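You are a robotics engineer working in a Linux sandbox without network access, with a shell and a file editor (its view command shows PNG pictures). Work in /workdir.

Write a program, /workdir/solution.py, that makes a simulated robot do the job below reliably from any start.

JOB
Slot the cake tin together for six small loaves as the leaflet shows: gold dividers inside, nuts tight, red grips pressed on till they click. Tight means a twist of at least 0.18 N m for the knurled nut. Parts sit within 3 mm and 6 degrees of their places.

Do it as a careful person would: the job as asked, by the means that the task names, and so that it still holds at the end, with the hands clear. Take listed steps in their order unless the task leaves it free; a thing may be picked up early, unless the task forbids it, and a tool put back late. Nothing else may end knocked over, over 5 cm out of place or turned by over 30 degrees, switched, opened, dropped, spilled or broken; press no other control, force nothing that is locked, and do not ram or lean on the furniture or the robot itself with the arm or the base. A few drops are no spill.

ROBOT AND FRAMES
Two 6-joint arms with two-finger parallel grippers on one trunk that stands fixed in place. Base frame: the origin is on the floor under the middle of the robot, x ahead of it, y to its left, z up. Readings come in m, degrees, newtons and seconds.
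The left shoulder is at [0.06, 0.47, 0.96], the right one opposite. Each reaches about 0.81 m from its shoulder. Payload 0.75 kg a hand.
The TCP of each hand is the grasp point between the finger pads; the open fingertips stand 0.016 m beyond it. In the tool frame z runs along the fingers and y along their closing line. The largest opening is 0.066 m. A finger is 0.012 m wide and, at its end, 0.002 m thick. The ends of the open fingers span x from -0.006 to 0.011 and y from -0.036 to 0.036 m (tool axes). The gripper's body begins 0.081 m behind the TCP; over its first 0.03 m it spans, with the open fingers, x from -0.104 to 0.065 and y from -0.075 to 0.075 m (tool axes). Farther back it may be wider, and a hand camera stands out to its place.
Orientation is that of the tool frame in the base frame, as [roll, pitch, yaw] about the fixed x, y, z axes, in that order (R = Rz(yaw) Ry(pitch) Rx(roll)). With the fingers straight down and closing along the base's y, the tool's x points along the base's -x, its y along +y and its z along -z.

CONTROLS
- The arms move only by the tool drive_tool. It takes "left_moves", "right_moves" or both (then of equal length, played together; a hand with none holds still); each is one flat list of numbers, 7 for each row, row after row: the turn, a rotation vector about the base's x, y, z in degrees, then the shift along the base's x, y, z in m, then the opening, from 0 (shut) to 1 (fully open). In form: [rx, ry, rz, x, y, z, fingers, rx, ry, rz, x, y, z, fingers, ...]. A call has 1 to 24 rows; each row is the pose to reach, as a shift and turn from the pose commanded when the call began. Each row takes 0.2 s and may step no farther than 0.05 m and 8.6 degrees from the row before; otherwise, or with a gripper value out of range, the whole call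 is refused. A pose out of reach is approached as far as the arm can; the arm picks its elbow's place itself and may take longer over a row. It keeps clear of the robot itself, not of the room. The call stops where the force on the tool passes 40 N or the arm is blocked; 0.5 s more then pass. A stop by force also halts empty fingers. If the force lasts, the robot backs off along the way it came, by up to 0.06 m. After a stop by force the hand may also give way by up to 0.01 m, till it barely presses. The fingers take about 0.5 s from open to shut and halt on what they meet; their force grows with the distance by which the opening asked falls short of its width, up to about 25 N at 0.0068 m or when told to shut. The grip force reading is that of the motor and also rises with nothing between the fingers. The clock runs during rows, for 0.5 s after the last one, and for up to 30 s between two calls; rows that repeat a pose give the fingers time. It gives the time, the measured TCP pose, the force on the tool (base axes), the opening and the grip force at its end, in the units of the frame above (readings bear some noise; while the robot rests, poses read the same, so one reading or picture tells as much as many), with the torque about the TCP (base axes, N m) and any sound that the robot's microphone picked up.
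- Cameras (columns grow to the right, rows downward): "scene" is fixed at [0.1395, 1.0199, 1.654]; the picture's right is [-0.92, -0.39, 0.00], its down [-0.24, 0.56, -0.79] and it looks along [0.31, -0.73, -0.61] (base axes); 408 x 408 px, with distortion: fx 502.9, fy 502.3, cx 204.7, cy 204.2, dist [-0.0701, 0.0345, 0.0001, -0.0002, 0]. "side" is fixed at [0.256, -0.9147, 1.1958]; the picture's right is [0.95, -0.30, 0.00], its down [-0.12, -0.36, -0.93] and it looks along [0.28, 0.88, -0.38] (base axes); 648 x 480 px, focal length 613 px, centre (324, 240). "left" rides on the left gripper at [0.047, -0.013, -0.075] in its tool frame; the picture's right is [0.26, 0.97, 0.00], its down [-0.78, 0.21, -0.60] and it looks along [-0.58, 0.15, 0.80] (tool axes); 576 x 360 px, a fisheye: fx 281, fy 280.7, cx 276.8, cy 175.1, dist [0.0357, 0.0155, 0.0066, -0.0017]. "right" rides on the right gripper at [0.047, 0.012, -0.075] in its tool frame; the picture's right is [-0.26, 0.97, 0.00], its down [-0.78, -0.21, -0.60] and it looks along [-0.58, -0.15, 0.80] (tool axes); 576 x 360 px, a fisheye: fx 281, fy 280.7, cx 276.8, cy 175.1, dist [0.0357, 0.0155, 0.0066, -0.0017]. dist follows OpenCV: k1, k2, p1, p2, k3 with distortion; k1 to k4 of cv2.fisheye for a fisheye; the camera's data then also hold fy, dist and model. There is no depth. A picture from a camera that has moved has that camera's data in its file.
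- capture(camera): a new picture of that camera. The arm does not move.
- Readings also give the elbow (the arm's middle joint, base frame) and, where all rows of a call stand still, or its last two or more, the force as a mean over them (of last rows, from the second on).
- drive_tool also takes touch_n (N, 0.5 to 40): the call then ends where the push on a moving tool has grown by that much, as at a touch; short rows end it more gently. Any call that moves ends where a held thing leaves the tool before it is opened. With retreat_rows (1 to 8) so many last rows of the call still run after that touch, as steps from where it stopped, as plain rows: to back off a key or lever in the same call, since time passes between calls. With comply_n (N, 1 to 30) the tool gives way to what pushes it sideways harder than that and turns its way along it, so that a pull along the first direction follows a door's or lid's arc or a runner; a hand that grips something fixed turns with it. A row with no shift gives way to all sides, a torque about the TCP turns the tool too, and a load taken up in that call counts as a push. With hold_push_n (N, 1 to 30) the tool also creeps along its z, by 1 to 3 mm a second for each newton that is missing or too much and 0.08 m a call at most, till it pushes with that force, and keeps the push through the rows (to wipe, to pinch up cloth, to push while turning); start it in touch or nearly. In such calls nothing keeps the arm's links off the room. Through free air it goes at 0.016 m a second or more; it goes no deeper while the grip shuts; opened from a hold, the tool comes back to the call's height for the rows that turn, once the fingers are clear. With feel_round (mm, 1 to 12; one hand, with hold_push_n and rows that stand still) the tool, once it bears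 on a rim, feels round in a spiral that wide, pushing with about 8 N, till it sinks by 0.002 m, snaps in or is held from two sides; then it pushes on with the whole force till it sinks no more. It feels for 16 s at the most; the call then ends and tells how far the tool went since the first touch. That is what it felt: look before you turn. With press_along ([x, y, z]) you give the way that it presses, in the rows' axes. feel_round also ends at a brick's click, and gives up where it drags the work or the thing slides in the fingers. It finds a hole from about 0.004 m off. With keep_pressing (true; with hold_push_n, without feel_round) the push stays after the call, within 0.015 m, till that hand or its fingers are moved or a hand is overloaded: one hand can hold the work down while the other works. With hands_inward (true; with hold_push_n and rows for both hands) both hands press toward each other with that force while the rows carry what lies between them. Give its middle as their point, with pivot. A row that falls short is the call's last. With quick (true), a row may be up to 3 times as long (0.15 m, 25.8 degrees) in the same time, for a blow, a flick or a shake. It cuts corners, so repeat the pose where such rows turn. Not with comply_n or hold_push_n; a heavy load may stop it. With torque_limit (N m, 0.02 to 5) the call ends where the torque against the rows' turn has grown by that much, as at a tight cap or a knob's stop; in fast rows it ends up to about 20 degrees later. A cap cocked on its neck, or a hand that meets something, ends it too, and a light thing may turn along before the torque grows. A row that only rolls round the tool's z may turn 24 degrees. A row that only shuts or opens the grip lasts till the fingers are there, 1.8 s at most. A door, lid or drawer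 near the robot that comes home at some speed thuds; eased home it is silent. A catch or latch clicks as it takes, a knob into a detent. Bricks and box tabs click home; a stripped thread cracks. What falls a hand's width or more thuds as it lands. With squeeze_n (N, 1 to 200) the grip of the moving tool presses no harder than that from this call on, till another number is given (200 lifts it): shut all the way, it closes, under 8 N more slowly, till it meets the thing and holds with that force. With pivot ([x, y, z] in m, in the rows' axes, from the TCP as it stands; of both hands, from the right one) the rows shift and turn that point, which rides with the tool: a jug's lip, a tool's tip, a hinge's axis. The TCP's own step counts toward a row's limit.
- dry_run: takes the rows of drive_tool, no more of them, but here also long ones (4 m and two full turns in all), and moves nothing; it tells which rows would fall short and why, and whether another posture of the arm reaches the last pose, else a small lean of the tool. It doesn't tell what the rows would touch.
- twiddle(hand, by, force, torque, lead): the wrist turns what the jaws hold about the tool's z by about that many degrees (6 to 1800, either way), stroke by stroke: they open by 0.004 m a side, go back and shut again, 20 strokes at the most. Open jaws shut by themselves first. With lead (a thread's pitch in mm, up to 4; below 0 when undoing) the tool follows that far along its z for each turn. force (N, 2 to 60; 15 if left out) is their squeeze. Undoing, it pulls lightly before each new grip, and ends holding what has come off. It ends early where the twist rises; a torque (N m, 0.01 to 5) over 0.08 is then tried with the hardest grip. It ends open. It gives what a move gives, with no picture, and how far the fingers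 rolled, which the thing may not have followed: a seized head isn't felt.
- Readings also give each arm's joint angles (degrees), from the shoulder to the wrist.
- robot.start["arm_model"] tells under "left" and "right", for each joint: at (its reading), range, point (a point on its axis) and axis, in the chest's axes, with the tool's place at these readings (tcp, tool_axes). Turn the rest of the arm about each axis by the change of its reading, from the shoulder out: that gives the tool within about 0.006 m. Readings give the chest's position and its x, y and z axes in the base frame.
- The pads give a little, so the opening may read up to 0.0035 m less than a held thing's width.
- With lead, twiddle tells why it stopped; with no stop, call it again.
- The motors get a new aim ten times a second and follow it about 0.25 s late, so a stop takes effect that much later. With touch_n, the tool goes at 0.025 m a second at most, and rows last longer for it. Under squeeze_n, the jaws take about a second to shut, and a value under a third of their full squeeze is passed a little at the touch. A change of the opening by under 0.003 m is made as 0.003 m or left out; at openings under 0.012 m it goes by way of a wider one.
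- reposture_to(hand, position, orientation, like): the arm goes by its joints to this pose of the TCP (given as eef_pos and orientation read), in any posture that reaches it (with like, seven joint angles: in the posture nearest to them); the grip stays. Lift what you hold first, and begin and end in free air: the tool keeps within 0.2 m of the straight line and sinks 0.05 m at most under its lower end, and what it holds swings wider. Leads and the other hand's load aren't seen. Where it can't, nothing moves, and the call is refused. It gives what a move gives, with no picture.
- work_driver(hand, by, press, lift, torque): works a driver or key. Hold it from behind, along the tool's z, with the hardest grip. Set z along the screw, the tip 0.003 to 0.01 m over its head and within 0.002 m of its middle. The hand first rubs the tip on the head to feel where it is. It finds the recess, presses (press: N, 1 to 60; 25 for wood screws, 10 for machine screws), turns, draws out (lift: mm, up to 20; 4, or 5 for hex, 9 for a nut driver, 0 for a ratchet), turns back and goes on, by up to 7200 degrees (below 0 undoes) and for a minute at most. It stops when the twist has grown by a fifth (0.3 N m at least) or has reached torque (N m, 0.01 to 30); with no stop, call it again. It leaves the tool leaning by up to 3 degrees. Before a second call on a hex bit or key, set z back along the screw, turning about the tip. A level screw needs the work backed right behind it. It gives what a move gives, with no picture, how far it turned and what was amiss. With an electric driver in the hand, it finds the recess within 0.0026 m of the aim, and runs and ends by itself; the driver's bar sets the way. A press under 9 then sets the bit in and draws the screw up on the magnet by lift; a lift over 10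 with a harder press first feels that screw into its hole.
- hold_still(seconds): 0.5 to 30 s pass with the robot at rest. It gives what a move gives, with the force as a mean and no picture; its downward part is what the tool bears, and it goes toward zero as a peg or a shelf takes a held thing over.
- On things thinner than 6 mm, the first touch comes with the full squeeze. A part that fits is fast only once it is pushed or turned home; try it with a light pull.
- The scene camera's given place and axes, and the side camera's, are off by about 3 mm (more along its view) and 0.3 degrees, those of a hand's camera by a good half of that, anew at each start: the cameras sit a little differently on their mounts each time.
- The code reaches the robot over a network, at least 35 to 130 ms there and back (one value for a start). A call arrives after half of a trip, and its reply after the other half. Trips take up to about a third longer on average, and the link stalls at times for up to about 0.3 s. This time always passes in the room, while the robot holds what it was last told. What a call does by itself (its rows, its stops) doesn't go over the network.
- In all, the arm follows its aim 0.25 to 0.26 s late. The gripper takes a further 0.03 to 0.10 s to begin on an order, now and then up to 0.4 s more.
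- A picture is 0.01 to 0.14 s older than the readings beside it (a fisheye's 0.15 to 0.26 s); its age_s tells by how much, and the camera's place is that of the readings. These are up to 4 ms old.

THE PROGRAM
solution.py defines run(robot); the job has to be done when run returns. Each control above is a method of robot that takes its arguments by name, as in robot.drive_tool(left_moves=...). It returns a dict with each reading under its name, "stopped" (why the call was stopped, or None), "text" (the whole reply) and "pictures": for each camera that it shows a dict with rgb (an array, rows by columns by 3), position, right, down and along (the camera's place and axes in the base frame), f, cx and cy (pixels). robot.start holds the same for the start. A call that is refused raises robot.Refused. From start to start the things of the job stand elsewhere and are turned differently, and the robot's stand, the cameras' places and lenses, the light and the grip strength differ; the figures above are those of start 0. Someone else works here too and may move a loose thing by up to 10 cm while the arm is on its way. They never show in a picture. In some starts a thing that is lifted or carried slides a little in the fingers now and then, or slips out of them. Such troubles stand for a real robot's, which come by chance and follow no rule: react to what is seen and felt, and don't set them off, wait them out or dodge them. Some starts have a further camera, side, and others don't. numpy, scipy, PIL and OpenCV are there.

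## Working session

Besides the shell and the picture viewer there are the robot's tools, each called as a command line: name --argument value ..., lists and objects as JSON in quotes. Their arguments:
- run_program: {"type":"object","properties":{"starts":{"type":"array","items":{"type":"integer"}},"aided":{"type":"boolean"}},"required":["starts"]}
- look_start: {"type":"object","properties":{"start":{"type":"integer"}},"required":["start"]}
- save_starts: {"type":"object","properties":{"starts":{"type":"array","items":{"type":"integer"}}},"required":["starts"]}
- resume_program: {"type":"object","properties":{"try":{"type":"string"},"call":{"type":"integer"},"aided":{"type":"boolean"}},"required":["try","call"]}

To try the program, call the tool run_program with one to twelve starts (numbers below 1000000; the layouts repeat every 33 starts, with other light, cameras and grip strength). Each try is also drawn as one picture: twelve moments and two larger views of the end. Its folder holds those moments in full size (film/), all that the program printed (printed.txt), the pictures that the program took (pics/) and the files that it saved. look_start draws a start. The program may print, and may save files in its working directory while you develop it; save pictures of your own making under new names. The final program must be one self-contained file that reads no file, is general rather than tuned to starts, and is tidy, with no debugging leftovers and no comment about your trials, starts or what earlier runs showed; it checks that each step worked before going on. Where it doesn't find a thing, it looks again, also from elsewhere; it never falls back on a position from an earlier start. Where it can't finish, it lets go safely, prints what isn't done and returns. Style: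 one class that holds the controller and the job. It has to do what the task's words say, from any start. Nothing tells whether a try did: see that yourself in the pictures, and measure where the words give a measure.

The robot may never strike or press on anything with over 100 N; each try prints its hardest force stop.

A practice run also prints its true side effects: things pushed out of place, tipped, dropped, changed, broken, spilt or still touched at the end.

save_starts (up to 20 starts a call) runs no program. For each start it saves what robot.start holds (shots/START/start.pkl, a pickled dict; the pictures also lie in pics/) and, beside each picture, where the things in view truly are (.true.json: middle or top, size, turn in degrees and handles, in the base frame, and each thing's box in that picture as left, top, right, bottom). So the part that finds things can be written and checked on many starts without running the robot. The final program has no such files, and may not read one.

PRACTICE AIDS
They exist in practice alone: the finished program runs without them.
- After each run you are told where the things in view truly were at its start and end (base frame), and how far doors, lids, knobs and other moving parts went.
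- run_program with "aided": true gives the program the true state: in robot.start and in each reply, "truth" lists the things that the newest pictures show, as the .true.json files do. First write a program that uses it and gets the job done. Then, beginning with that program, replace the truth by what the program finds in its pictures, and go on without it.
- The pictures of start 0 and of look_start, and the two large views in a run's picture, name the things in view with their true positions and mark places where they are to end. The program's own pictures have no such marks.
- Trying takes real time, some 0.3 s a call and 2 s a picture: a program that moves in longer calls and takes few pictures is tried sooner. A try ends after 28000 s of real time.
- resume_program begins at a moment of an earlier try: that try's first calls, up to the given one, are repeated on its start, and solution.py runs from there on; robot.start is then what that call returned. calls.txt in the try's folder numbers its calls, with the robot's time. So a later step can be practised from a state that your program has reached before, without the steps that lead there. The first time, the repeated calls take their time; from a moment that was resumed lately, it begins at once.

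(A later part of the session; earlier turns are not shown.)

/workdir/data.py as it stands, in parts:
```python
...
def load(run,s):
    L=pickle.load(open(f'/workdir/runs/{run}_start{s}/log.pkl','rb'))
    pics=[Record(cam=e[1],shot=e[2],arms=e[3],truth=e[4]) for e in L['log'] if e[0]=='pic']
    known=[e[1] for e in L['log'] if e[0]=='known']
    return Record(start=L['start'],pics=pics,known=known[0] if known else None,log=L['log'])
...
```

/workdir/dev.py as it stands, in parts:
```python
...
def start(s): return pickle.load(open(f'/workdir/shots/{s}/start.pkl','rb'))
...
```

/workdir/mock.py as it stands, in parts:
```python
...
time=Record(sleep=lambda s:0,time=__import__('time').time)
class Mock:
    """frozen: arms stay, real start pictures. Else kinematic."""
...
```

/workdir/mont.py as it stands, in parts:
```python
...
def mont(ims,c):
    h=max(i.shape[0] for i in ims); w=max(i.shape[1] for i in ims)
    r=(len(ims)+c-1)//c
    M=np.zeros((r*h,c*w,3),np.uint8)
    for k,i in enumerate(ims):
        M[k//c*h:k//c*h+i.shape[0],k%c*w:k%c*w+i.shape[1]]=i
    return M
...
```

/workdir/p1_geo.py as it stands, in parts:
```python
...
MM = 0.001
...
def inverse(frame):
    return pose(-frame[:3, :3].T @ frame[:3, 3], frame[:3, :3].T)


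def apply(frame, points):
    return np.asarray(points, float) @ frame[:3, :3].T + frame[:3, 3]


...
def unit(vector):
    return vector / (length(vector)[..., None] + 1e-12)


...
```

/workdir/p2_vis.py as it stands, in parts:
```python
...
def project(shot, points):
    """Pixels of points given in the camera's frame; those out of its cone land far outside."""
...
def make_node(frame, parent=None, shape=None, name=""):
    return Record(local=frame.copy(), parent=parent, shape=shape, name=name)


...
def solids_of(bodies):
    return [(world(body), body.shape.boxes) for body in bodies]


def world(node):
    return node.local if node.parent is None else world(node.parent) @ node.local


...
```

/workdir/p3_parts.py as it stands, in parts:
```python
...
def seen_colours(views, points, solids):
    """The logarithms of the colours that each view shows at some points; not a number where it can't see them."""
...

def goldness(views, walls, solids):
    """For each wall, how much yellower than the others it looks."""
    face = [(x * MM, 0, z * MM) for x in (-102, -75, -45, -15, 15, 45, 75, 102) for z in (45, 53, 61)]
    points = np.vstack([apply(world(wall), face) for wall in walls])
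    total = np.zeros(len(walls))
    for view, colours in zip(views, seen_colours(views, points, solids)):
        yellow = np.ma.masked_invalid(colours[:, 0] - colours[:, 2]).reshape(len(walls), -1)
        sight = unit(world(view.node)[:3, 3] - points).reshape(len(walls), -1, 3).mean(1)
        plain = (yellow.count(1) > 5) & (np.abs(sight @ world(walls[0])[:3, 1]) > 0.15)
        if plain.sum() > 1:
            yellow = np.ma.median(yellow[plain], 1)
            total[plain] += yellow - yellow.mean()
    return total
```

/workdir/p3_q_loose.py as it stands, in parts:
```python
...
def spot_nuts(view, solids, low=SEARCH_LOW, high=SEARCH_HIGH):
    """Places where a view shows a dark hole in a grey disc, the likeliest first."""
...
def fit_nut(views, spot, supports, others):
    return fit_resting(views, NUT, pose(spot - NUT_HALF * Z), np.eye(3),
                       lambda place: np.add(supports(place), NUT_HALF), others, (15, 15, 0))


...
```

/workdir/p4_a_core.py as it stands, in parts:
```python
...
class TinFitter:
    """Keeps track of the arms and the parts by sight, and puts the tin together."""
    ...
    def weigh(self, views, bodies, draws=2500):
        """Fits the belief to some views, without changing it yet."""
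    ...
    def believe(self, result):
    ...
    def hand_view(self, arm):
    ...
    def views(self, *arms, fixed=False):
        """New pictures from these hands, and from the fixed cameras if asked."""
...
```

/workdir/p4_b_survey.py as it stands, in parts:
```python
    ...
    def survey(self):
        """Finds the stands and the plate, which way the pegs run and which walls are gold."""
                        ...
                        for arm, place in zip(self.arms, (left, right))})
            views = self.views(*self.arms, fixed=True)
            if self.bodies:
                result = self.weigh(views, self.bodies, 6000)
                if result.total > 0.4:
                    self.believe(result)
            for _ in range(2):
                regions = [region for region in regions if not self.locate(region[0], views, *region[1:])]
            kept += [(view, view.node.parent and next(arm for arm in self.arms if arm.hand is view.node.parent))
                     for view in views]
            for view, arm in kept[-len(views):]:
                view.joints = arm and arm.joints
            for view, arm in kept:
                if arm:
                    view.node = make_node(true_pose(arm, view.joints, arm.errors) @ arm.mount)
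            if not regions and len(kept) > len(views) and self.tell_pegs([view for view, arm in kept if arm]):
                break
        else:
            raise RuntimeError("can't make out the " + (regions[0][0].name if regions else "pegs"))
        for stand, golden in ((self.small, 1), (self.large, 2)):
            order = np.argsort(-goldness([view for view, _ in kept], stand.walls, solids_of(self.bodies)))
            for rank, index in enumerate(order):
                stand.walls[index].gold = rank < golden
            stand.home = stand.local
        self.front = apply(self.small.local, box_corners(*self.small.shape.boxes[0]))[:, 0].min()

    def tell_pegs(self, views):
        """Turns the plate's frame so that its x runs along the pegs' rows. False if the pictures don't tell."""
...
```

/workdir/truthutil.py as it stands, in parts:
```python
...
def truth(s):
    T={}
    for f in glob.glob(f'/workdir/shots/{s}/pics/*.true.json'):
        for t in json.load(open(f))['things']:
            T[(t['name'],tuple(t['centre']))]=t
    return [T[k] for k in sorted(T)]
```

```bash
cd /workdir && cat mk.sh devwrap.py s1.py mock.py m1.py dev.py truthutil.py
```

```text
#!/bin/bash
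# mk.sh script.py -> dev solution ; mk.sh -> final solution
cd /workdir
if [ -n "$1" ]; then cat p[1-4]_*.py devwrap.py $1 > solution.py; else cat p[1-5]_*.py > solution.py; fi
python -m pyflakes solution.py 2>/dev/null | head; python -c "import ast;ast.parse(open('/workdir/solution.py').read())"; wc -l solution.py


# ---- dev only
import pickle, glob, os
np.set_printoptions(precision=1, suppress=True, linewidth=200)
class Proxy:
    def __init__(self, robot): self.r=robot; self.start=robot.start; self.n=0; self.truth=robot.start.get('truth') or []; self.clock=robot.start.get('clock',0); self.last=None; self.log=[]
    def __getattr__(self, name):
        def call(**k):
            r=getattr(self.r,name)(**k); self.n+=1; self.last=name
            if r.get('truth') and name=='capture': self.truth=r['truth']
            self.clock=r.get('clock',self.clock)
            if name!='capture': self.reply=r
            if r.get('stopped'): print('   [stop] %.0fs'%self.clock, r['stopped'][:100])
            if 'sound' in r.get('text','').lower() or 'hear' in r.get('text','').lower(): print('   [sound] %.0fs'%self.clock,{k:v for k,v in r.items() if 'sound' in k or 'hear' in k})
            return r
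        return call
TRUE={'floor plate':('tin floor plate',),'small stand':('small wall stand',),'large stand':('large wall stand',),'wall':('side wall','end wall','middle divider','cross divider'),'nut':('knurled nut',),'grip':('tin grip',)}
class Dev(TinFitter):
    def err(self,node):
        F=world(node); c=apply(F,(0,0,{'wall':0.035,'floor plate':0.042,'small stand':0.014,'large stand':0.014}.get(node.name,0)))
        T=[t for t in self.robot.truth if t['name'] in TRUE[node.name]]
        if not T: return '?'
        t=min(T,key=lambda t:length(t['centre']-c)); per=np.pi/2 if node.name=='floor plate' else np.pi
        return '%s y%.1f t%d'%((c-t['centre'])/MM,wrap(yaw_of(F)-t['yaw']*DEG,per)/DEG,t['tilt'])
    def look(self,*arms):
        r=TinFitter.look(self,*arms)
        if VERBOSE: print('   look %d %s %.2f n%d strain %.1f'%(self.robot.n,''.join(a.side[0] for a in arms),r.total,r.count.sum(),r.strain),' '.join('%d'%(100*s) if c>8 else '-' for s,c in zip(r.share,r.count)))
        if KEEP: self.robot.log.append(dict(n=self.robot.n,views=[(v.shot,world(v.node),v.free>0.5,v.solids) for v in r.views],bodies=[(world(b),b.name,b.shape) for b in self.bodies],truth=self.robot.truth))
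        return r
    def checkpoint(self,index):
        if self.robot.last!='drive_tool': self.fingers(self.left.opening,self.left)
        state={k:v for k,v in self.__dict__.items() if k!='robot'}
        pickle.dump((index,state,self.robot.n),open('ck_%.2f.pkl'%self.robot.clock,'wb'))
        print('== checkpoint %d call %d t=%.0f'%(index,self.robot.n,self.robot.clock))
def run(robot):
    proxy=Proxy(robot); index=0
    if 'arm_model' in robot.start: job=Dev(proxy)
    else:
        f=max(glob.glob('/workdir/runs/*/ck_%.2f.pkl'%robot.start['clock']),key=os.path.getmtime)
        index,state,proxy.n=pickle.load(open(f,'rb')); job=Dev.__new__(Dev); job.__dict__.update(state); job.robot=proxy; print('resumed',f,index)
    try: script(job,index)
    finally:
        if KEEP: pickle.dump(proxy.log,open('log.pkl','wb'))
        print('end calls',proxy.n,'t',proxy.clock)
VERBOSE=True; KEEP=False
def script(j,index):
    j.survey()
    print('t',j.robot.clock,'gold',[int(w.gold) for w in j.small.walls+j.large.walls],'plate yaw %.0f'%(yaw_of(j.plate.local)/DEG))
    j.robot.capture(camera='scene')
    for n in (j.plate,j.small.walls[1],j.large.walls[0]): print(n.name,j.err(n))
    ok=j.search_loose(lambda: len(j.parts('nut'))>=4 and len(j.parts('grip'))>=2)
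    j.robot.capture(camera='scene')
    for p in j.loose: print(p.name,'F' if p.flat else 'T',j.err(p))
    j.checkpoint(1)
import pickle,sys,glob,traceback
exec(''.join(open(f).read() for f in sorted(glob.glob('/workdir/p[1-4]_*.py'))))
from truthutil import truth
np.set_printoptions(precision=3,suppress=True,linewidth=200)
time=Record(sleep=lambda s:0,time=__import__('time').time)
class Mock:
    """frozen: arms stay, real start pictures. Else kinematic."""
    def __init__(self,s,frozen):
        self.start=pickle.load(open(f'/workdir/shots/{s}/start.pkl','rb')); self.frozen=frozen; self.clock=0; self.n=0; self.watch=None
        self.geo={h:arm_geometry(self.start,h) for h in('left','right')}; self.cmd={}; self.q={}; self.gap={h:0.066 for h in self.geo}
        for h,a in self.geo.items():
            self.q[h]=backward(a,pose(self.start[h+'_eef_pos'],rpy_axes(self.start[h+'_orientation']))); self.cmd[h]=forward(a,self.q[h]-lag_model(a,self.q[h])[0])[0]
    def capture(self,camera): self.n+=1; return dict(pictures={camera:self.start['pictures'][camera]})
    def drive_tool(self,**k):
        self.n+=1; r=dict(stopped=None,text='',sounds=[]); rows=0
        for h,a in self.geo.items():
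            m=np.reshape(k.get(h+'_moves',[]),(-1,7)); s=last=self.cmd[h]; assert len(m)<=24; rows=max(rows,len(m))
            for row in m:
                p=pose(s[:3,3]+row[3:6],turn(row[:3]*DEG)@s[:3,:3]); d,t=apart(p,last); rv=turn_of(inverse(last)@p)
                assert d<=0.05 and (t<=8.6*DEG or (t<=24*DEG and length(rv[:2])<1*DEG)) or self.frozen,(d,t/DEG); assert 0<=row[6]<=1
                last=p; self.gap[h]=row[6]*OPEN
                if not self.frozen:
                    q=backward(a,p); sag,play=lag_model(a,q); self.q[h]=np.clip(self.q[h],q+sag-play,q+sag+play)
                    if self.watch: self.watch(h,forward(a,self.q[h])[0],self.q[h],self.gap[h])
            self.cmd[h]=last; T=forward(a,self.q[h])[0]
            r[h+'_eef_pos']=T[:3,3]; r[h+'_orientation']=Rotation.from_matrix(T[:3,:3]).as_euler('xyz',degrees=True); r[h+'_finger_gap']=0.066 if self.frozen else self.gap[h]
            r[h+'_ft_force']=r[h+'_wrist_torque']=np.zeros(3)
        self.clock+=0.2*rows+0.6; r['clock']=self.clock
        return r
exec(open('/workdir/mock.py').read())
for s in map(int,sys.argv[1:]):
    r=Mock(s,True); 
    if s%2: r.start['pictures'].pop('side',None)
    j=TinFitter(r); t=time.time(); j.drive=lambda *a,**k:0
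    try:
        j.survey(); T=truth(s); p=[t for t in T if 'plate' in t['name']][0]
        print(s,'%.0fs'%(time.time()-t),r.n,[int(w.gold) for w in j.small.walls+j.large.walls],(j.plate.local[:2,3]-p['centre'][:2])/MM,'%.1f'%(wrap(yaw_of(j.plate.local)-p['yaw']*DEG,np.pi)/DEG))
        j.note_loose(j.look(j.left).views[0]); print('   ',[(p.name,world(p)[:3,3]) for p in j.loose]); j.viewpoint(j.left,apply(j.small.local,(0,-0.1,0)),0.26)
    except RuntimeError as e: print(s,e,'%.0fs'%(time.time()-t))
import pickle,sys,time,glob,os
for f in sorted(glob.glob('/workdir/p[1-3]_*.py')): exec(open(f).read())
from mont import mont
from truthutil import truth
np.set_printoptions(precision=4,suppress=True,linewidth=200)
def draw(view,bodies,others=(),res=None,vi=0,sc=2,crop=None,gamma=0.8):
    im=(255*(view.shot['rgb'][...,::-1]/255.)**gamma).astype(np.uint8)
    im=cv2.resize(im,None,fx=sc,fy=sc,interpolation=cv2.INTER_CUBIC)
    S=edge_samples(view,bodies,[(world(b),b.shape.boxes) for b in list(bodies)+list(others)])
    def P(p): return tuple(int(round(v*16)) for v in ((p+0.5)*sc-0.5))
    if len(S.at):
      fr=pick_up(view.free,S.at[None])[0]
      for a,n,w,f in zip(S.at,S.normal,S.width,fr):
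        if f<0.99: continue
        for s in (-.5,.5): cv2.circle(im,P(a+s*w*n),10,(0,255,0),-1,cv2.LINE_AA,4)
    if res is not None and res.seen is not None:
        m=(res.seen.view==vi)&(res.seen.quality<0.2)&res.seen.open[:,len(res.seen.shifts)//2]
        for a in res.seen.at[m]: cv2.circle(im,P(a),14,(255,0,255),-1,cv2.LINE_AA,4)
    if crop: im=im[int(crop[1]*sc):int(crop[3]*sc),int(crop[0]*sc):int(crop[2]*sc)]
    return im
def scene_from_truth(T):
    g=lambda n:[t for t in T if t['name']==n]
    p=g('tin floor plate')[0]; plate=make_node(flat(*p['centre'][:2],TABLE,p['yaw']*DEG),shape=PLATE,name='plate')
    m=g('middle divider')[0]; F=flat(*m['centre'][:2],TABLE,m['yaw']*DEG)@flat(0,-0.075,0)
    small=make_node(F,shape=SMALL_STAND,name='small')
    cw=g('cross divider')+g('end wall'); c=np.mean([t['centre'] for t in cw],0)
    large=make_node(flat(c[0],c[1],TABLE,cw[0]['yaw']*DEG),shape=LARGE_STAND,name='large')
    walls=[make_node(flat(0,y,BOARD_THICK),small,LONG_WALL) for y in SMALL_ROWS]+[make_node(flat(0,y,BOARD_THICK),large,CROSS_WALL) for y in LARGE_ROWS]
    return plate,small,large,walls
def start(s): return pickle.load(open(f'/workdir/shots/{s}/start.pkl','rb'))
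def read_pose(d,c): return pose(d[c+'_eef_pos'],rpy_axes(d[c+'_orientation']))
def given_mount(d,c): return inverse(read_pose(d,c))@camera_pose(d['pictures'][c])
def rectify(shot,cam,F,u,v,w,ur,vr,res=10,gamma=0.6,grid=5):
    """plane in frame F through point w, axes u, v (mm ranges)"""
    us=np.arange(ur[0],ur[1],1/res); vs=np.arange(vr[1],vr[0],-1/res)
    P=(us[None,:,None]*u+vs[:,None,None]*v+np.array(w))*MM
    px=project(shot,apply(inverse(cam)@F,P)).astype(np.float32)
    im=cv2.remap(shot['rgb'][...,::-1].copy(),px[...,0],px[...,1],cv2.INTER_CUBIC)
    im=(255*(im/255.)**gamma).astype(np.uint8)
    for a in range(int(np.ceil(ur[0]/grid))*grid,int(ur[1]),grid):
        if a%(2*grid)==0: cv2.putText(im,str(a),(int((a-ur[0])*res)-8,12),0,0.4,(0,255,255),1)
        for b in range(int(np.ceil(vr[0]/grid))*grid,int(vr[1]),grid): cv2.circle(im,(int((a-ur[0])*res),int((vr[1]-b)*res)),1,(0,255,0),-1)
    for b in range(int(np.ceil(vr[0]/grid))*grid,int(vr[1]),grid):
        if b%(2*grid)==0: cv2.putText(im,str(b),(0,int((vr[1]-b)*res)+4),0,0.4,(0,255,255),1)
    return im
import json,glob,os
def truth(s):
    T={}
    for f in glob.glob(f'/workdir/shots/{s}/pics/*.true.json'):
        for t in json.load(open(f))['things']:
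            T[(t['name'],tuple(t['centre']))]=t
    return [T[k] for k in sorted(T)]
```

```bash
cd /workdir && cat > m2.py <<'E'
exec(open('/workdir/mock.py').read())
for s in map(int,sys.argv[1:]):
    r=Mock(s,True); 
    if s%2: r.start['pictures'].pop('side',None)
    j=TinFitter(r); t=time.time(); j.drive=lambda *a,**k:0
    j.survey()
    V=j.views(*j.arms,fixed=True)
    for st in (j.small,j.large):
        print(s,st.name,[goldness([v],st.walls,solids_of(j.bodies)) for v in V])
E
python m2.py 0
```

```text
0 small stand [array([0., 0., 0.]), array([0., 0., 0.]), array([0., 0., 0.]), array([0., 0., 0.])]
0 large stand [array([0., 0., 0., 0.]), array([0., 0., 0., 0.]), array([0., 0., 0., 0.]), array([0., 0., 0., 0.])]
```

```bash
cd /workdir && python - <<'E'
s=open('p3_parts.py').read()
a=s.index('def goldness')
s=s[:a]+'''def goldness(views, walls, solids):
    """For each wall, how much yellower than the others it looks."""
    face = np.array([(x * MM, 0, z * MM) for x in (-102, -75, -45, -15, 15, 45, 75, 102) for z in (45, 53, 61)])
    total = np.zeros(len(walls))
    for view in views:
        sights = np.array([unit(apply(inverse(world(wall)), world(view.node)[:3, 3]))[1] for wall in walls])
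        points = np.vstack([apply(world(wall), face + np.sign(side) * MM * Y) for wall, side in zip(walls, sights)])
        colours = seen_colours([view], points, solids)[0]
        yellow = np.ma.masked_invalid(colours[:, 0] - colours[:, 2]).reshape(len(walls), -1)
        plain = (yellow.count(1) > 5) & (np.abs(sights) > 0.15)
        if plain.sum() > 1:
            yellow = np.ma.median(yellow[plain], 1)
            total[plain] += yellow - yellow.mean()
    return total
'''
open('p3_parts.py','w').write(s)
E
python m2.py 0 1 2 3
```

```text
0 small stand [array([-0.438,  0.804, -0.366]), array([0., 0., 0.]), array([-0.341,  0.563, -0.222]), array([-0.235,  0.402, -0.166])]
0 large stand [array([0., 0., 0., 0.]), array([ 0.   ,  0.   ,  0.446, -0.446]), array([0., 0., 0., 0.]), array([ 0.54 , -0.477,  0.51 , -0.573])]
1 small stand [array([-0.43 ,  0.772, -0.342]), array([0., 0., 0.]), array([-0.397,  0.677, -0.279])]
1 large stand [array([0., 0., 0., 0.]), array([ 0.661,  0.   ,  0.   , -0.661]), array([ 0.518, -0.506,  0.602, -0.614])]
2 small stand [array([-0.385,  0.712, -0.327]), array([0., 0., 0.]), array([-0.417,  0.628, -0.21 ]), array([0., 0., 0.])]
2 large stand [array([0., 0., 0., 0.]), array([ 0.682, -0.206,  0.   , -0.477]), array([0., 0., 0., 0.]), array([ 0.494, -0.467,  0.534, -0.561])]
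3 small stand [array([-0.368,  0.653, -0.284]), array([0., 0., 0.]), array([-0.327,  0.551, -0.224])]
3 large stand [array([0., 0., 0., 0.]), array([ 0.601,  0.   ,  0.213, -0.814]), array([ 0.586, -0.455,  0.546, -0.678])]
```

```bash
cd /workdir && python - <<'E'
s=open('p4_b_survey.py').read()
a=s.index("            kept += [(view, view.node.parent and")
b=s.index("        else:\n            raise RuntimeError(\"can't make out")
s=s[:a]+'''            if not regions:
                for view in views:
                    view.by_hand, view.node = view.node.parent is not None, make_node(world(view.node))
                kept += views
                if len(kept) > len(views) and self.tell_pegs([view for view in kept if view.by_hand]):
                    break
'''+s[b:]
s=s.replace("goldness([view for view, _ in kept], stand.walls","goldness(kept, stand.walls")
open('p4_b_survey.py','w').write(s)
E
python m1.py 0 7 && ./mk.sh s1.py
```

```text
0 26s 8 [0, 1, 0, 1, 0, 1, 0] [0.434 0.879] -0.3
    [('nut', array([0.489, 0.231, 0.755])), ('nut', array([0.426, 0.198, 0.755])), ('nut', array([0.478, 0.395, 0.748])), ('grip', array([0.372, 0.349, 0.748])), ('grip', array([0.494, 0.176, 0.759]))]
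7 19s 6 [0, 1, 0, 1, 0, 1, 0] [ 1.73  -3.605] 0.3
    [('nut', array([0.325, 0.312, 0.747])), ('nut', array([0.394, 0.186, 0.756])), ('nut', array([0.458, 0.124, 0.755])), ('grip', array([0.347, 0.376, 0.748])), ('grip', array([0.431, 0.181, 0.756]))]
1495 solution.py
```

run_program --starts '[0,13,7]' --aided true

```text
start 0: the program ran to its end; ended at 72 s after 33 calls; force stops 0; side effects: none; picture: runs/014_start0/film.png
truly, at the start (base frame, m): tin floor plate middle [0.54, -0.076, 0.782], turned -91.0 degrees; side wall middle [0.565, 0.23, 0.783], turned -90.0 degrees; side wall middle [0.675, 0.23, 0.783], turned -90.0 degrees; middle divider middle [0.62, 0.23, 0.783], turned -90.0 degrees; end wall middle [0.532, -0.271, 0.783], turned -1.0 degrees; end wall middle [0.529, -0.391, 0.783], turned -1.0 degrees; cross divider middle [0.531, -0.331, 0.783], turned -1.0 degrees; cross divider middle [0.528, -0.451, 0.783], turned -1.0 degrees; knurled nut middle [0.488, 0.23, 0.755], turned 71.0 degrees; knurled nut middle [0.477, 0.395, 0.747], turned 113.0 degrees; knurled nut middle [0.425, 0.197, 0.755], turned -90.0 degrees; knurled nut middle [0.438, 0.09, 0.754], turned -119.0 degrees; tin grip middle [0.372, 0.348, 0.752], turned -99.0 degrees; tin grip middle [0.493, 0.175, 0.759], turned -90.0 degrees; small wall stand middle [0.545, 0.23, 0.754], turned -90.0 degrees
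truly, at the end (base frame, m): tin floor plate middle [0.54, -0.076, 0.782], turned -91.0 degrees; side wall middle [0.565, 0.23, 0.783], turned -90.0 degrees; side wall middle [0.675, 0.23, 0.783], turned -90.0 degrees; middle divider middle [0.62, 0.23, 0.783], turned -90.0 degrees; end wall middle [0.532, -0.271, 0.783], turned -1.0 degrees; end wall middle [0.529, -0.391, 0.783], turned -1.0 degrees; cross divider middle [0.531, -0.331, 0.783], turned -1.0 degrees; cross divider middle [0.528, -0.451, 0.783], turned -1.0 degrees; knurled nut middle [0.488, 0.23, 0.755], turned 71.0 degrees; knurled nut middle [0.477, 0.395, 0.747], turned 113.0 degrees; knurled nut middle [0.425, 0.197, 0.755], turned -90.0 degrees; knurled nut middle [0.438, 0.09, 0.754], turned -119.0 degrees; tin grip middle [0.372, 0.348, 0.752], turned -99.0 degrees; tin grip middle [0.493, 0.175, 0.759], turned -90.0 degrees; small wall stand middle [0.545, 0.23, 0.754], turned -90.0 degrees; large wall stand middle [0.53, -0.361, 0.754], turned -91.0 degrees
t 25.6 gold [0, 1, 0, 1, 0, 1, 0] plate yaw 89
floor plate [1.7 0.6 0. ] y-0.4 t0
wall [ 2.3 -0.3  0. ] y-0.1 t0
wall [ 1.3 -1.3 -0.1] y-0.7 t0
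   look 13 l 0.76 n303 strain 2.9 68 75 77 64 70 - - - 65 85
   look 15 l 0.81 n276 strain 2.3 71 82 83 88 - - - - - -
   look 17 l 0.85 n60 strain 0.4 90 - 80 81 - - - - - -
   look 19 l 0.84 n330 strain 1.9 69 84 91 80 - - - - - 87
   look 21 l 0.80 n213 strain 2.2 63 84 91 80 - - - - - -
   look 23 l 0.76 n383 strain 2.3 63 83 76 89 87 80 49 69 67 78
   look 25 l 0.79 n282 strain 2.8 76 83 78 69 76 - - - 57 85
   look 27 l 0.91 n16 strain 0.5 90 - - - - - - - - -
   look 29 l 0.86 n53 strain 0.7 92 84 81 - - - - - - -
   look 31 l 0.82 n417 strain 1.8 69 86 80 78 - - - - - 84
nut F [1.1 0.8 0.4] y-70.9 t0
nut F [0.7 0.8 0.5] y67.0 t0
nut F [1.2 0.9 0.5] y-89.9 t0
grip T [-1.8 -1.4  4.1] y1.9 t115
grip F [1.1 0.8 0.3] y0.4 t0
== checkpoint 1 call 33 t=72
end calls 33 t 72.4

start 13: the program ran to its end; ended at 43 s after 17 calls; force stops 0; side effects: none; picture: runs/014_start13/film.png
truly, at the start (base frame, m): tin floor plate middle [0.584, -0.109, 0.782], turned -92.0 degrees; side wall middle [0.615, 0.18, 0.783], turned -90.0 degrees; side wall middle [0.725, 0.18, 0.783], turned -90.0 degrees; middle divider middle [0.67, 0.18, 0.783], turned -90.0 degrees; end wall middle [0.593, -0.327, 0.783], turned -4.0 degrees; end wall middle [0.585, -0.446, 0.783], turned -4.0 degrees; cross divider middle [0.589, -0.386, 0.783], turned -4.0 degrees; cross divider middle [0.581, -0.506, 0.783], turned -4.0 degrees; knurled nut middle [0.451, 0.283, 0.755], turned -177.0 degrees; knurled nut middle [0.553, 0.247, 0.755], turned -115.0 degrees; knurled nut middle [0.45, 0.111, 0.755], turned -3.0 degrees; knurled nut middle [0.507, 0.052, 0.755], turned -119.0 degrees; tin grip middle [0.48, 0.345, 0.748], turned 62.0 degrees; tin grip middle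 [0.543, 0.125, 0.759], turned -90.0 degrees; large wall stand middle [0.587, -0.416, 0.754], turned -94.0 degrees; small wall stand middle [0.595, 0.18, 0.754], turned -90.0 degrees
truly, at the end (base frame, m): tin floor plate middle [0.584, -0.109, 0.782], turned -92.0 degrees; side wall middle [0.615, 0.18, 0.783], turned -90.0 degrees; side wall middle [0.725, 0.18, 0.783], turned -90.0 degrees; middle divider middle [0.67, 0.18, 0.783], turned -90.0 degrees; end wall middle [0.593, -0.327, 0.783], turned -4.0 degrees; end wall middle [0.585, -0.446, 0.783], turned -4.0 degrees; cross divider middle [0.589, -0.386, 0.783], turned -4.0 degrees; cross divider middle [0.581, -0.506, 0.783], turned -4.0 degrees; knurled nut middle [0.451, 0.283, 0.755], turned -177.0 degrees; knurled nut middle [0.553, 0.247, 0.755], turned -115.0 degrees; knurled nut middle [0.45, 0.111, 0.755], turned -3.0 degrees; knurled nut middle [0.507, 0.052, 0.755], turned -119.0 degrees; tin grip middle [0.48, 0.345, 0.748], turned 62.0 degrees; tin grip middle [0.543, 0.125, 0.759], turned -90.0 degrees; small wall stand middle [0.595, 0.18, 0.754], turned -90.0 degrees; large wall stand middle [0.587, -0.416, 0.754], turned -94.0 degrees
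t 31.4 gold [0, 1, 0, 1, 0, 1, 0] plate yaw 87
floor plate [ 2.  -0.9  0. ] y-0.6 t0
wall [ 2.3 -0.6 -0. ] y-0.1 t0
wall [ 1.  -2.4  0.1] y0.1 t0
   look 13 l 0.78 n298 strain 2.1 68 77 82 75 66 - - - - 85
   look 15 l 0.80 n271 strain 1.4 69 84 83 87 - - - - - -
nut F [ 1.6 -0.2  0.6] y-60.8 t0
grip F [1.6 0.  0.4] y-0.2 t0
nut F [2.2 0.8 0.4] y-3.0 t0
nut F [2.4 0.2 0.5] y-65.0 t0
nut F [ 2.  -0.3  0.5] y3.0 t0
grip F [ 2.4  1.  -0.2] y-0.3 t90
== checkpoint 1 call 17 t=43
end calls 17 t 42.8

start 7: the program ran to its end; ended at 40 s after 17 calls; force stops 0; side effects: none; picture: runs/014_start7/film.png
truly, at the start (base frame, m): tin floor plate middle [0.441, -0.068, 0.782], turned 7.0 degrees; side wall middle [0.515, 0.23, 0.783], turned -90.0 degrees; side wall middle [0.625, 0.23, 0.783], turned -90.0 degrees; middle divider middle [0.57, 0.23, 0.783], turned -90.0 degrees; end wall middle [0.487, -0.283, 0.783], turned -4.0 degrees; end wall middle [0.478, -0.402, 0.783], turned -4.0 degrees; cross divider middle [0.482, -0.343, 0.783], turned -4.0 degrees; cross divider middle [0.474, -0.462, 0.783], turned -4.0 degrees; knurled nut middle [0.326, 0.314, 0.752], turned 159.0 degrees; knurled nut middle [0.501, 0.403, 0.747], turned 85.0 degrees; knurled nut middle [0.392, 0.189, 0.755], turned -95.0 degrees; knurled nut middle [0.456, 0.126, 0.755], turned 3.0 degrees; tin grip middle [0.345, 0.377, 0.752], turned 2.0 degrees; tin grip middle [0.429, 0.184, 0.756], turned -90.0 degrees; small wall stand middle [0.495, 0.23, 0.754], turned -90.0 degrees
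truly, at the end (base frame, m): tin floor plate middle [0.441, -0.068, 0.782], turned 7.0 degrees; side wall middle [0.515, 0.23, 0.783], turned -90.0 degrees; side wall middle [0.625, 0.23, 0.783], turned -90.0 degrees; middle divider middle [0.57, 0.23, 0.783], turned -90.0 degrees; end wall middle [0.487, -0.283, 0.783], turned -4.0 degrees; end wall middle [0.478, -0.402, 0.783], turned -4.0 degrees; cross divider middle [0.482, -0.343, 0.783], turned -4.0 degrees; cross divider middle [0.474, -0.462, 0.783], turned -4.0 degrees; knurled nut middle [0.326, 0.314, 0.752], turned 159.0 degrees; knurled nut middle [0.501, 0.403, 0.747], turned 85.0 degrees; knurled nut middle [0.392, 0.189, 0.755], turned -95.0 degrees; knurled nut middle [0.456, 0.126, 0.755], turned 3.0 degrees; tin grip middle [0.345, 0.377, 0.752], turned 2.0 degrees; tin grip middle [0.429, 0.184, 0.756], turned -90.0 degrees; small wall stand middle [0.495, 0.23, 0.754], turned -90.0 degrees; large wall stand middle [0.48, -0.372, 0.754], turned -94.0 degrees
t 27.9 gold [0, 1, 0, 1, 0, 1, 0] plate yaw 7
floor plate [ 2.6 -1.7  0. ] y0.4 t0
wall [ 2.6 -2.4 -0.2] y-0.0 t0
wall [ 1.8 -2.7 -0.3] y-0.4 t0
   look 13 l 0.79 n330 strain 2.4 71 79 79 72 77 - - - 61 87
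   look 15 l 0.82 n283 strain 2.1 75 81 83 87 - - - - - -
nut F [ 2.3 -1.6  0.3] y-85.0 t0
nut F [ 2.2 -1.5  0.5] y-2.9 t0
nut F [ 2.4 -1.1  0.5] y-85.0 t0
grip F [ 2.2 -1.6  0. ] y-0.3 t90
nut F [-1.2 -0.6 -4.5] y20.5 t25
grip F [ 2.7  2.7 -4.2] y-0.5 t68
== checkpoint 1 call 17 t=40
end calls 17 t 39.8
```

```bash
cd /workdir && ls runs/014_start0 runs/014_start0/pics && cat mont.py && cat data.py
```

```text
runs/014_start0:
calls.txt
ck_72.40.pkl
film
film.png
pics
printed.txt
solution.py

runs/014_start0/pics:
000_left.json
000_left.png
000_right.json
000_right.png
000_scene.json
000_scene.png
000_side.json
000_side.png
002_left.json
002_left.png
003_right.json
003_right.png
004_scene.json
004_scene.png
005_side.json
005_side.png
008_left.json
008_left.png
009_right.json
009_right.png
010_scene.json
010_scene.png
011_side.json
011_side.png
012_scene.json
012_scene.png
014_left.json
014_left.png
017_left.json
017_left.png
019_left.json
019_left.png
022_left.json
022_left.png
024_left.json
024_left.png
027_left.json
027_left.png
029_left.json
029_left.png
032_left.json
032_left.png
035_left.json
035_left.png
038_left.json
038_left.png
039_scene.json
039_scene.png
import cv2,numpy as np,sys,glob
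def mont(ims,c):
    h=max(i.shape[0] for i in ims); w=max(i.shape[1] for i in ims)
    r=(len(ims)+c-1)//c
    M=np.zeros((r*h,c*w,3),np.uint8)
    for k,i in enumerate(ims):
        M[k//c*h:k//c*h+i.shape[0],k%c*w:k%c*w+i.shape[1]]=i
    return M
if __name__=='__main__':
    out,c,sc=sys.argv[1],int(sys.argv[2]),float(sys.argv[3])
    ims=[]
    for f in sys.argv[4:]:
        im=cv2.imread(f); im=cv2.resize(im,None,fx=sc,fy=sc,interpolation=cv2.INTER_CUBIC if sc>1 else cv2.INTER_AREA)
        cv2.putText(im,f.split('/')[-1][:-4],(3,14),0,0.5,(0,255,0),1); ims.append(im)
    cv2.imwrite(out,mont(ims,c))
from dev import *
S11=[0,3,5,7,8,9,12,13,16,19,22,31]
def load(run,s):
    L=pickle.load(open(f'/workdir/runs/{run}_start{s}/log.pkl','rb'))
    pics=[Record(cam=e[1],shot=e[2],arms=e[3],truth=e[4]) for e in L['log'] if e[0]=='pic']
    known=[e[1] for e in L['log'] if e[0]=='known']
    return Record(start=L['start'],pics=pics,known=known[0] if known else None,log=L['log'])
def hand_views(s):
    """views of dataset 011 with fitted hand poses"""
    D=load('011',s); O=pickle.load(open(f'/workdir/faults/faults{s}.pkl','rb')); out=[]
    for p,o in zip([p for p in D.pics if p.cam in('left','right')],O):
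        a=p.arms[p.cam]; hand=make_node(o[2]); v=make_view(p.shot,make_node(a['mount'],hand),finger_mask(p.shot,a['mount'],a['gap'])); v.truth=p.truth; v.side=p.cam; out.append(v)
    return D,out
```

```bash
cd /workdir && python mont.py v/a.png 3 0.9 runs/014_start0/pics/0{14,17,19,22,24,27,29,32,39}_*.png
```

```text
(no output)
```

View /workdir/v/a.png

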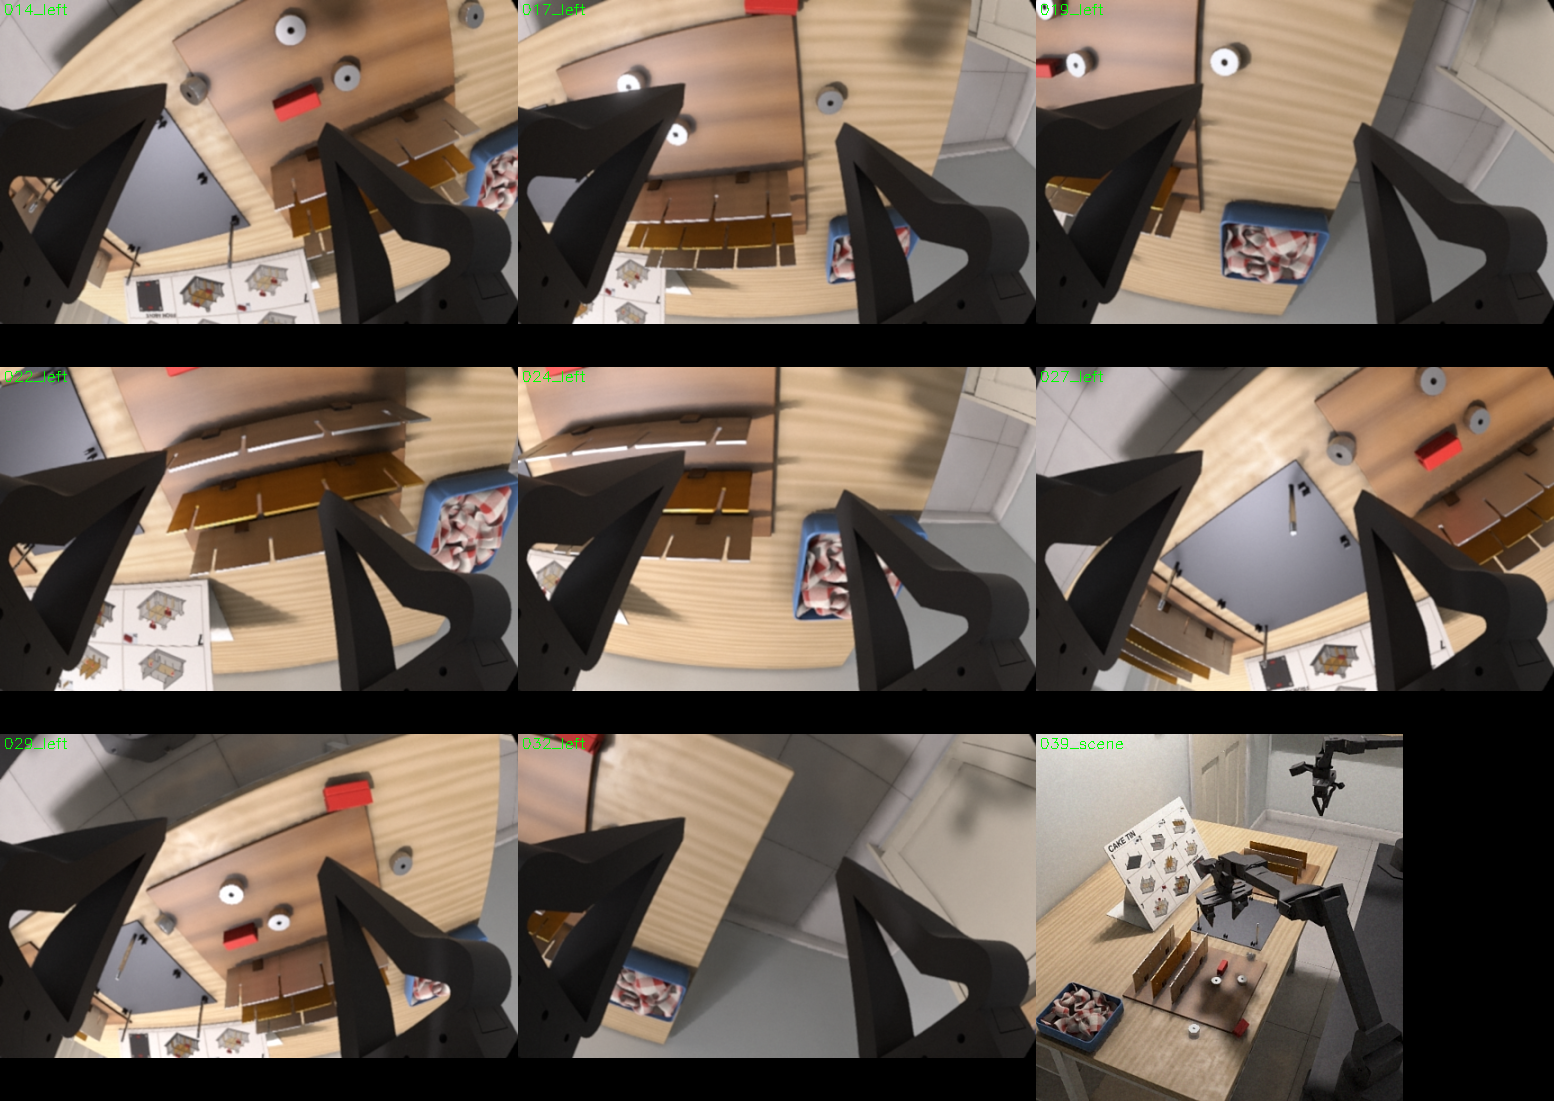

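```bash
cd /workdir && cat runs/014_start0/pics/027_left.json; cat > rv.py <<'E'
import pickle,sys,glob,json,os
exec(''.join(open(f).read() for f in sorted(glob.glob('/workdir/p[1-4]_*.py'))))
from mont import mont
from truthutil import truth
_d=open('/workdir/dev.py').read(); exec(_d[_d.index('def draw'):])
np.set_printoptions(precision=4,suppress=True,linewidth=200)
def job_of(run,k=-1):
    fs=sorted(glob.glob(f'/workdir/runs/{run}/ck_*.pkl'),key=lambda f:float(f.split('ck_')[1][:-4]))
    index,state,n=pickle.load(open(fs[k],'rb')); j=TinFitter.__new__(TinFitter); j.__dict__.update(state); return j
def shot_of(run,name):
    s=json.load(open(f'/workdir/runs/{run}/pics/{name}.json')); s['rgb']=cv2.imread(f'/workdir/runs/{run}/pics/{name}.png')[...,::-1].copy(); return s
def view_of(j,run,name):
    s=shot_of(run,name); j.robot=Record(capture=lambda camera:dict(pictures={camera:s})); return j.hand_view(j.left if 'left' in name else j.right)
E
cat > t.py <<'E'
exec(open('rv.py').read())
run='014_start0'; j=job_of(run)
for n in ('014_left','027_left','029_left'):
    v=view_of(j,run,n); r=j.weigh([v],j.bodies); j.believe(r)
    others=[b for b in j.bodies if b.parent is not None]
    S=spot_nuts(v,solids_of(others)); print(n,S)
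    for g in S+[np.array([0.438,0.09,0.759])]:
        f=fit_nut([v],g,j.supports,others); print('   ',f.frame[:3,3],f.frame[:3,2],'%.2f'%f.merit,f.flat)
E
python t.py
```

```text
{"position": [0.3399, 0.0967, 0.9829], "right": [0.6151, 0.7884, -0.0106], "down": [0.6394, -0.4909, 0.5918], "along": [0.4614, -0.3707, -0.8061], "f": 281.0, "cx": 276.8, "cy": 175.1, "fy": 280.7, "dist": [0.0357, 0.0155, 0.0066, -0.0017], "model": "fisheye", "age_s": 0.228}014_left [array([0.491, 0.232, 0.759]), array([0.427, 0.199, 0.759]), array([0.477, 0.393, 0.759]), array([0.454, 0.041, 0.759]), array([ 0.625, -0.159,  0.759])]
    [0.4891 0.2316 0.7554] [0.0011 0.0006 1.    ] 0.92 True
    [0.426  0.1984 0.7552] [0.0008 0.0005 1.    ] 0.89 True
    [0.4781 0.3963 0.7475] [ 0.     -0.0004  1.    ] 0.76 True
    [0.454  0.0424 0.7474] [-0.      0.0003  1.    ] 0.27 True
    [ 0.6314 -0.1698  0.7475] [ 0.0001 -0.      1.    ] 0.23 True
    [0.4381 0.0929 0.7513] [-0.047   0.0164  0.9988] 0.37 False
027_left [array([0.428, 0.2  , 0.759]), array([0.492, 0.234, 0.759]), array([0.44 , 0.087, 0.759]), array([ 0.623, -0.162,  0.759])]
    [0.4263 0.1983 0.7554] [0.0008 0.0012 1.    ] 0.91 True
    [0.4892 0.2311 0.7554] [0.0008 0.0007 1.    ] 0.89 True
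    [0.4393 0.0907 0.7531] [-0.3911  0.09    0.9159] 0.41 False
    [ 0.6304 -0.17    0.7476] [0.0001 0.     1.    ] 0.21 True
    [0.4369 0.0906 0.7544] [-0.064   0.0787  0.9948] 0.41 False
029_left [array([0.493, 0.23 , 0.759]), array([0.475, 0.394, 0.759]), array([0.429, 0.196, 0.759]), array([0.318, 0.257, 0.759]), array([0.43 , 0.11 , 0.759])]
    [0.4892 0.231  0.7554] [0.0001 0.0001 1.    ] 0.94 True
    [0.4779 0.3957 0.7475] [0.0001 0.0001 1.    ] 0.80 True
    [0.4263 0.1981 0.7555] [-0.      0.0001  1.    ] 0.93 True
    [0.3189 0.2563 0.7522] [ 0.2847 -0.0823  0.9551] 0.16 False
    [0.4277 0.1068 0.7555] [-0.0004 -0.0002  1.    ] 0.44 True
    [0.4394 0.0928 0.7487] [-0.1655 -0.0866  0.9824] 0.35 False
```

```bash
cd /workdir && cat > t.py <<'E'
exec(open('rv.py').read())
run='014_start0'; j=job_of(run); ims=[]
print([ (t['centre'],t.get('tilt'),t['size']) for t in truth(0) if 'nut' in t['name']])
for n in ('014_left','027_left','029_left'):
    v=view_of(j,run,n); r=j.weigh([v],j.bodies); j.believe(r)
    p=project(v.shot,apply(inverse(world(v.node)),[0.439,0.091,0.754])).astype(int)
    im=v.shot['rgb'][p[1]-35:p[1]+35,p[0]-35:p[0]+35,::-1]; ims.append(cv2.resize(im,None,fx=6,fy=6,interpolation=cv2.INTER_CUBIC))
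cv2.imwrite('v/a.png',mont(ims,3))
E
python t.py
```

```text
[([0.425, 0.197, 0.755], 0, [0.027, 0.027, 0.015]), ([0.438, 0.09, 0.754], 40, [0.027, 0.027, 0.015]), ([0.477, 0.395, 0.747], 0, [0.027, 0.027, 0.015]), ([0.488, 0.23, 0.755], 0, [0.027, 0.027, 0.015])]
```

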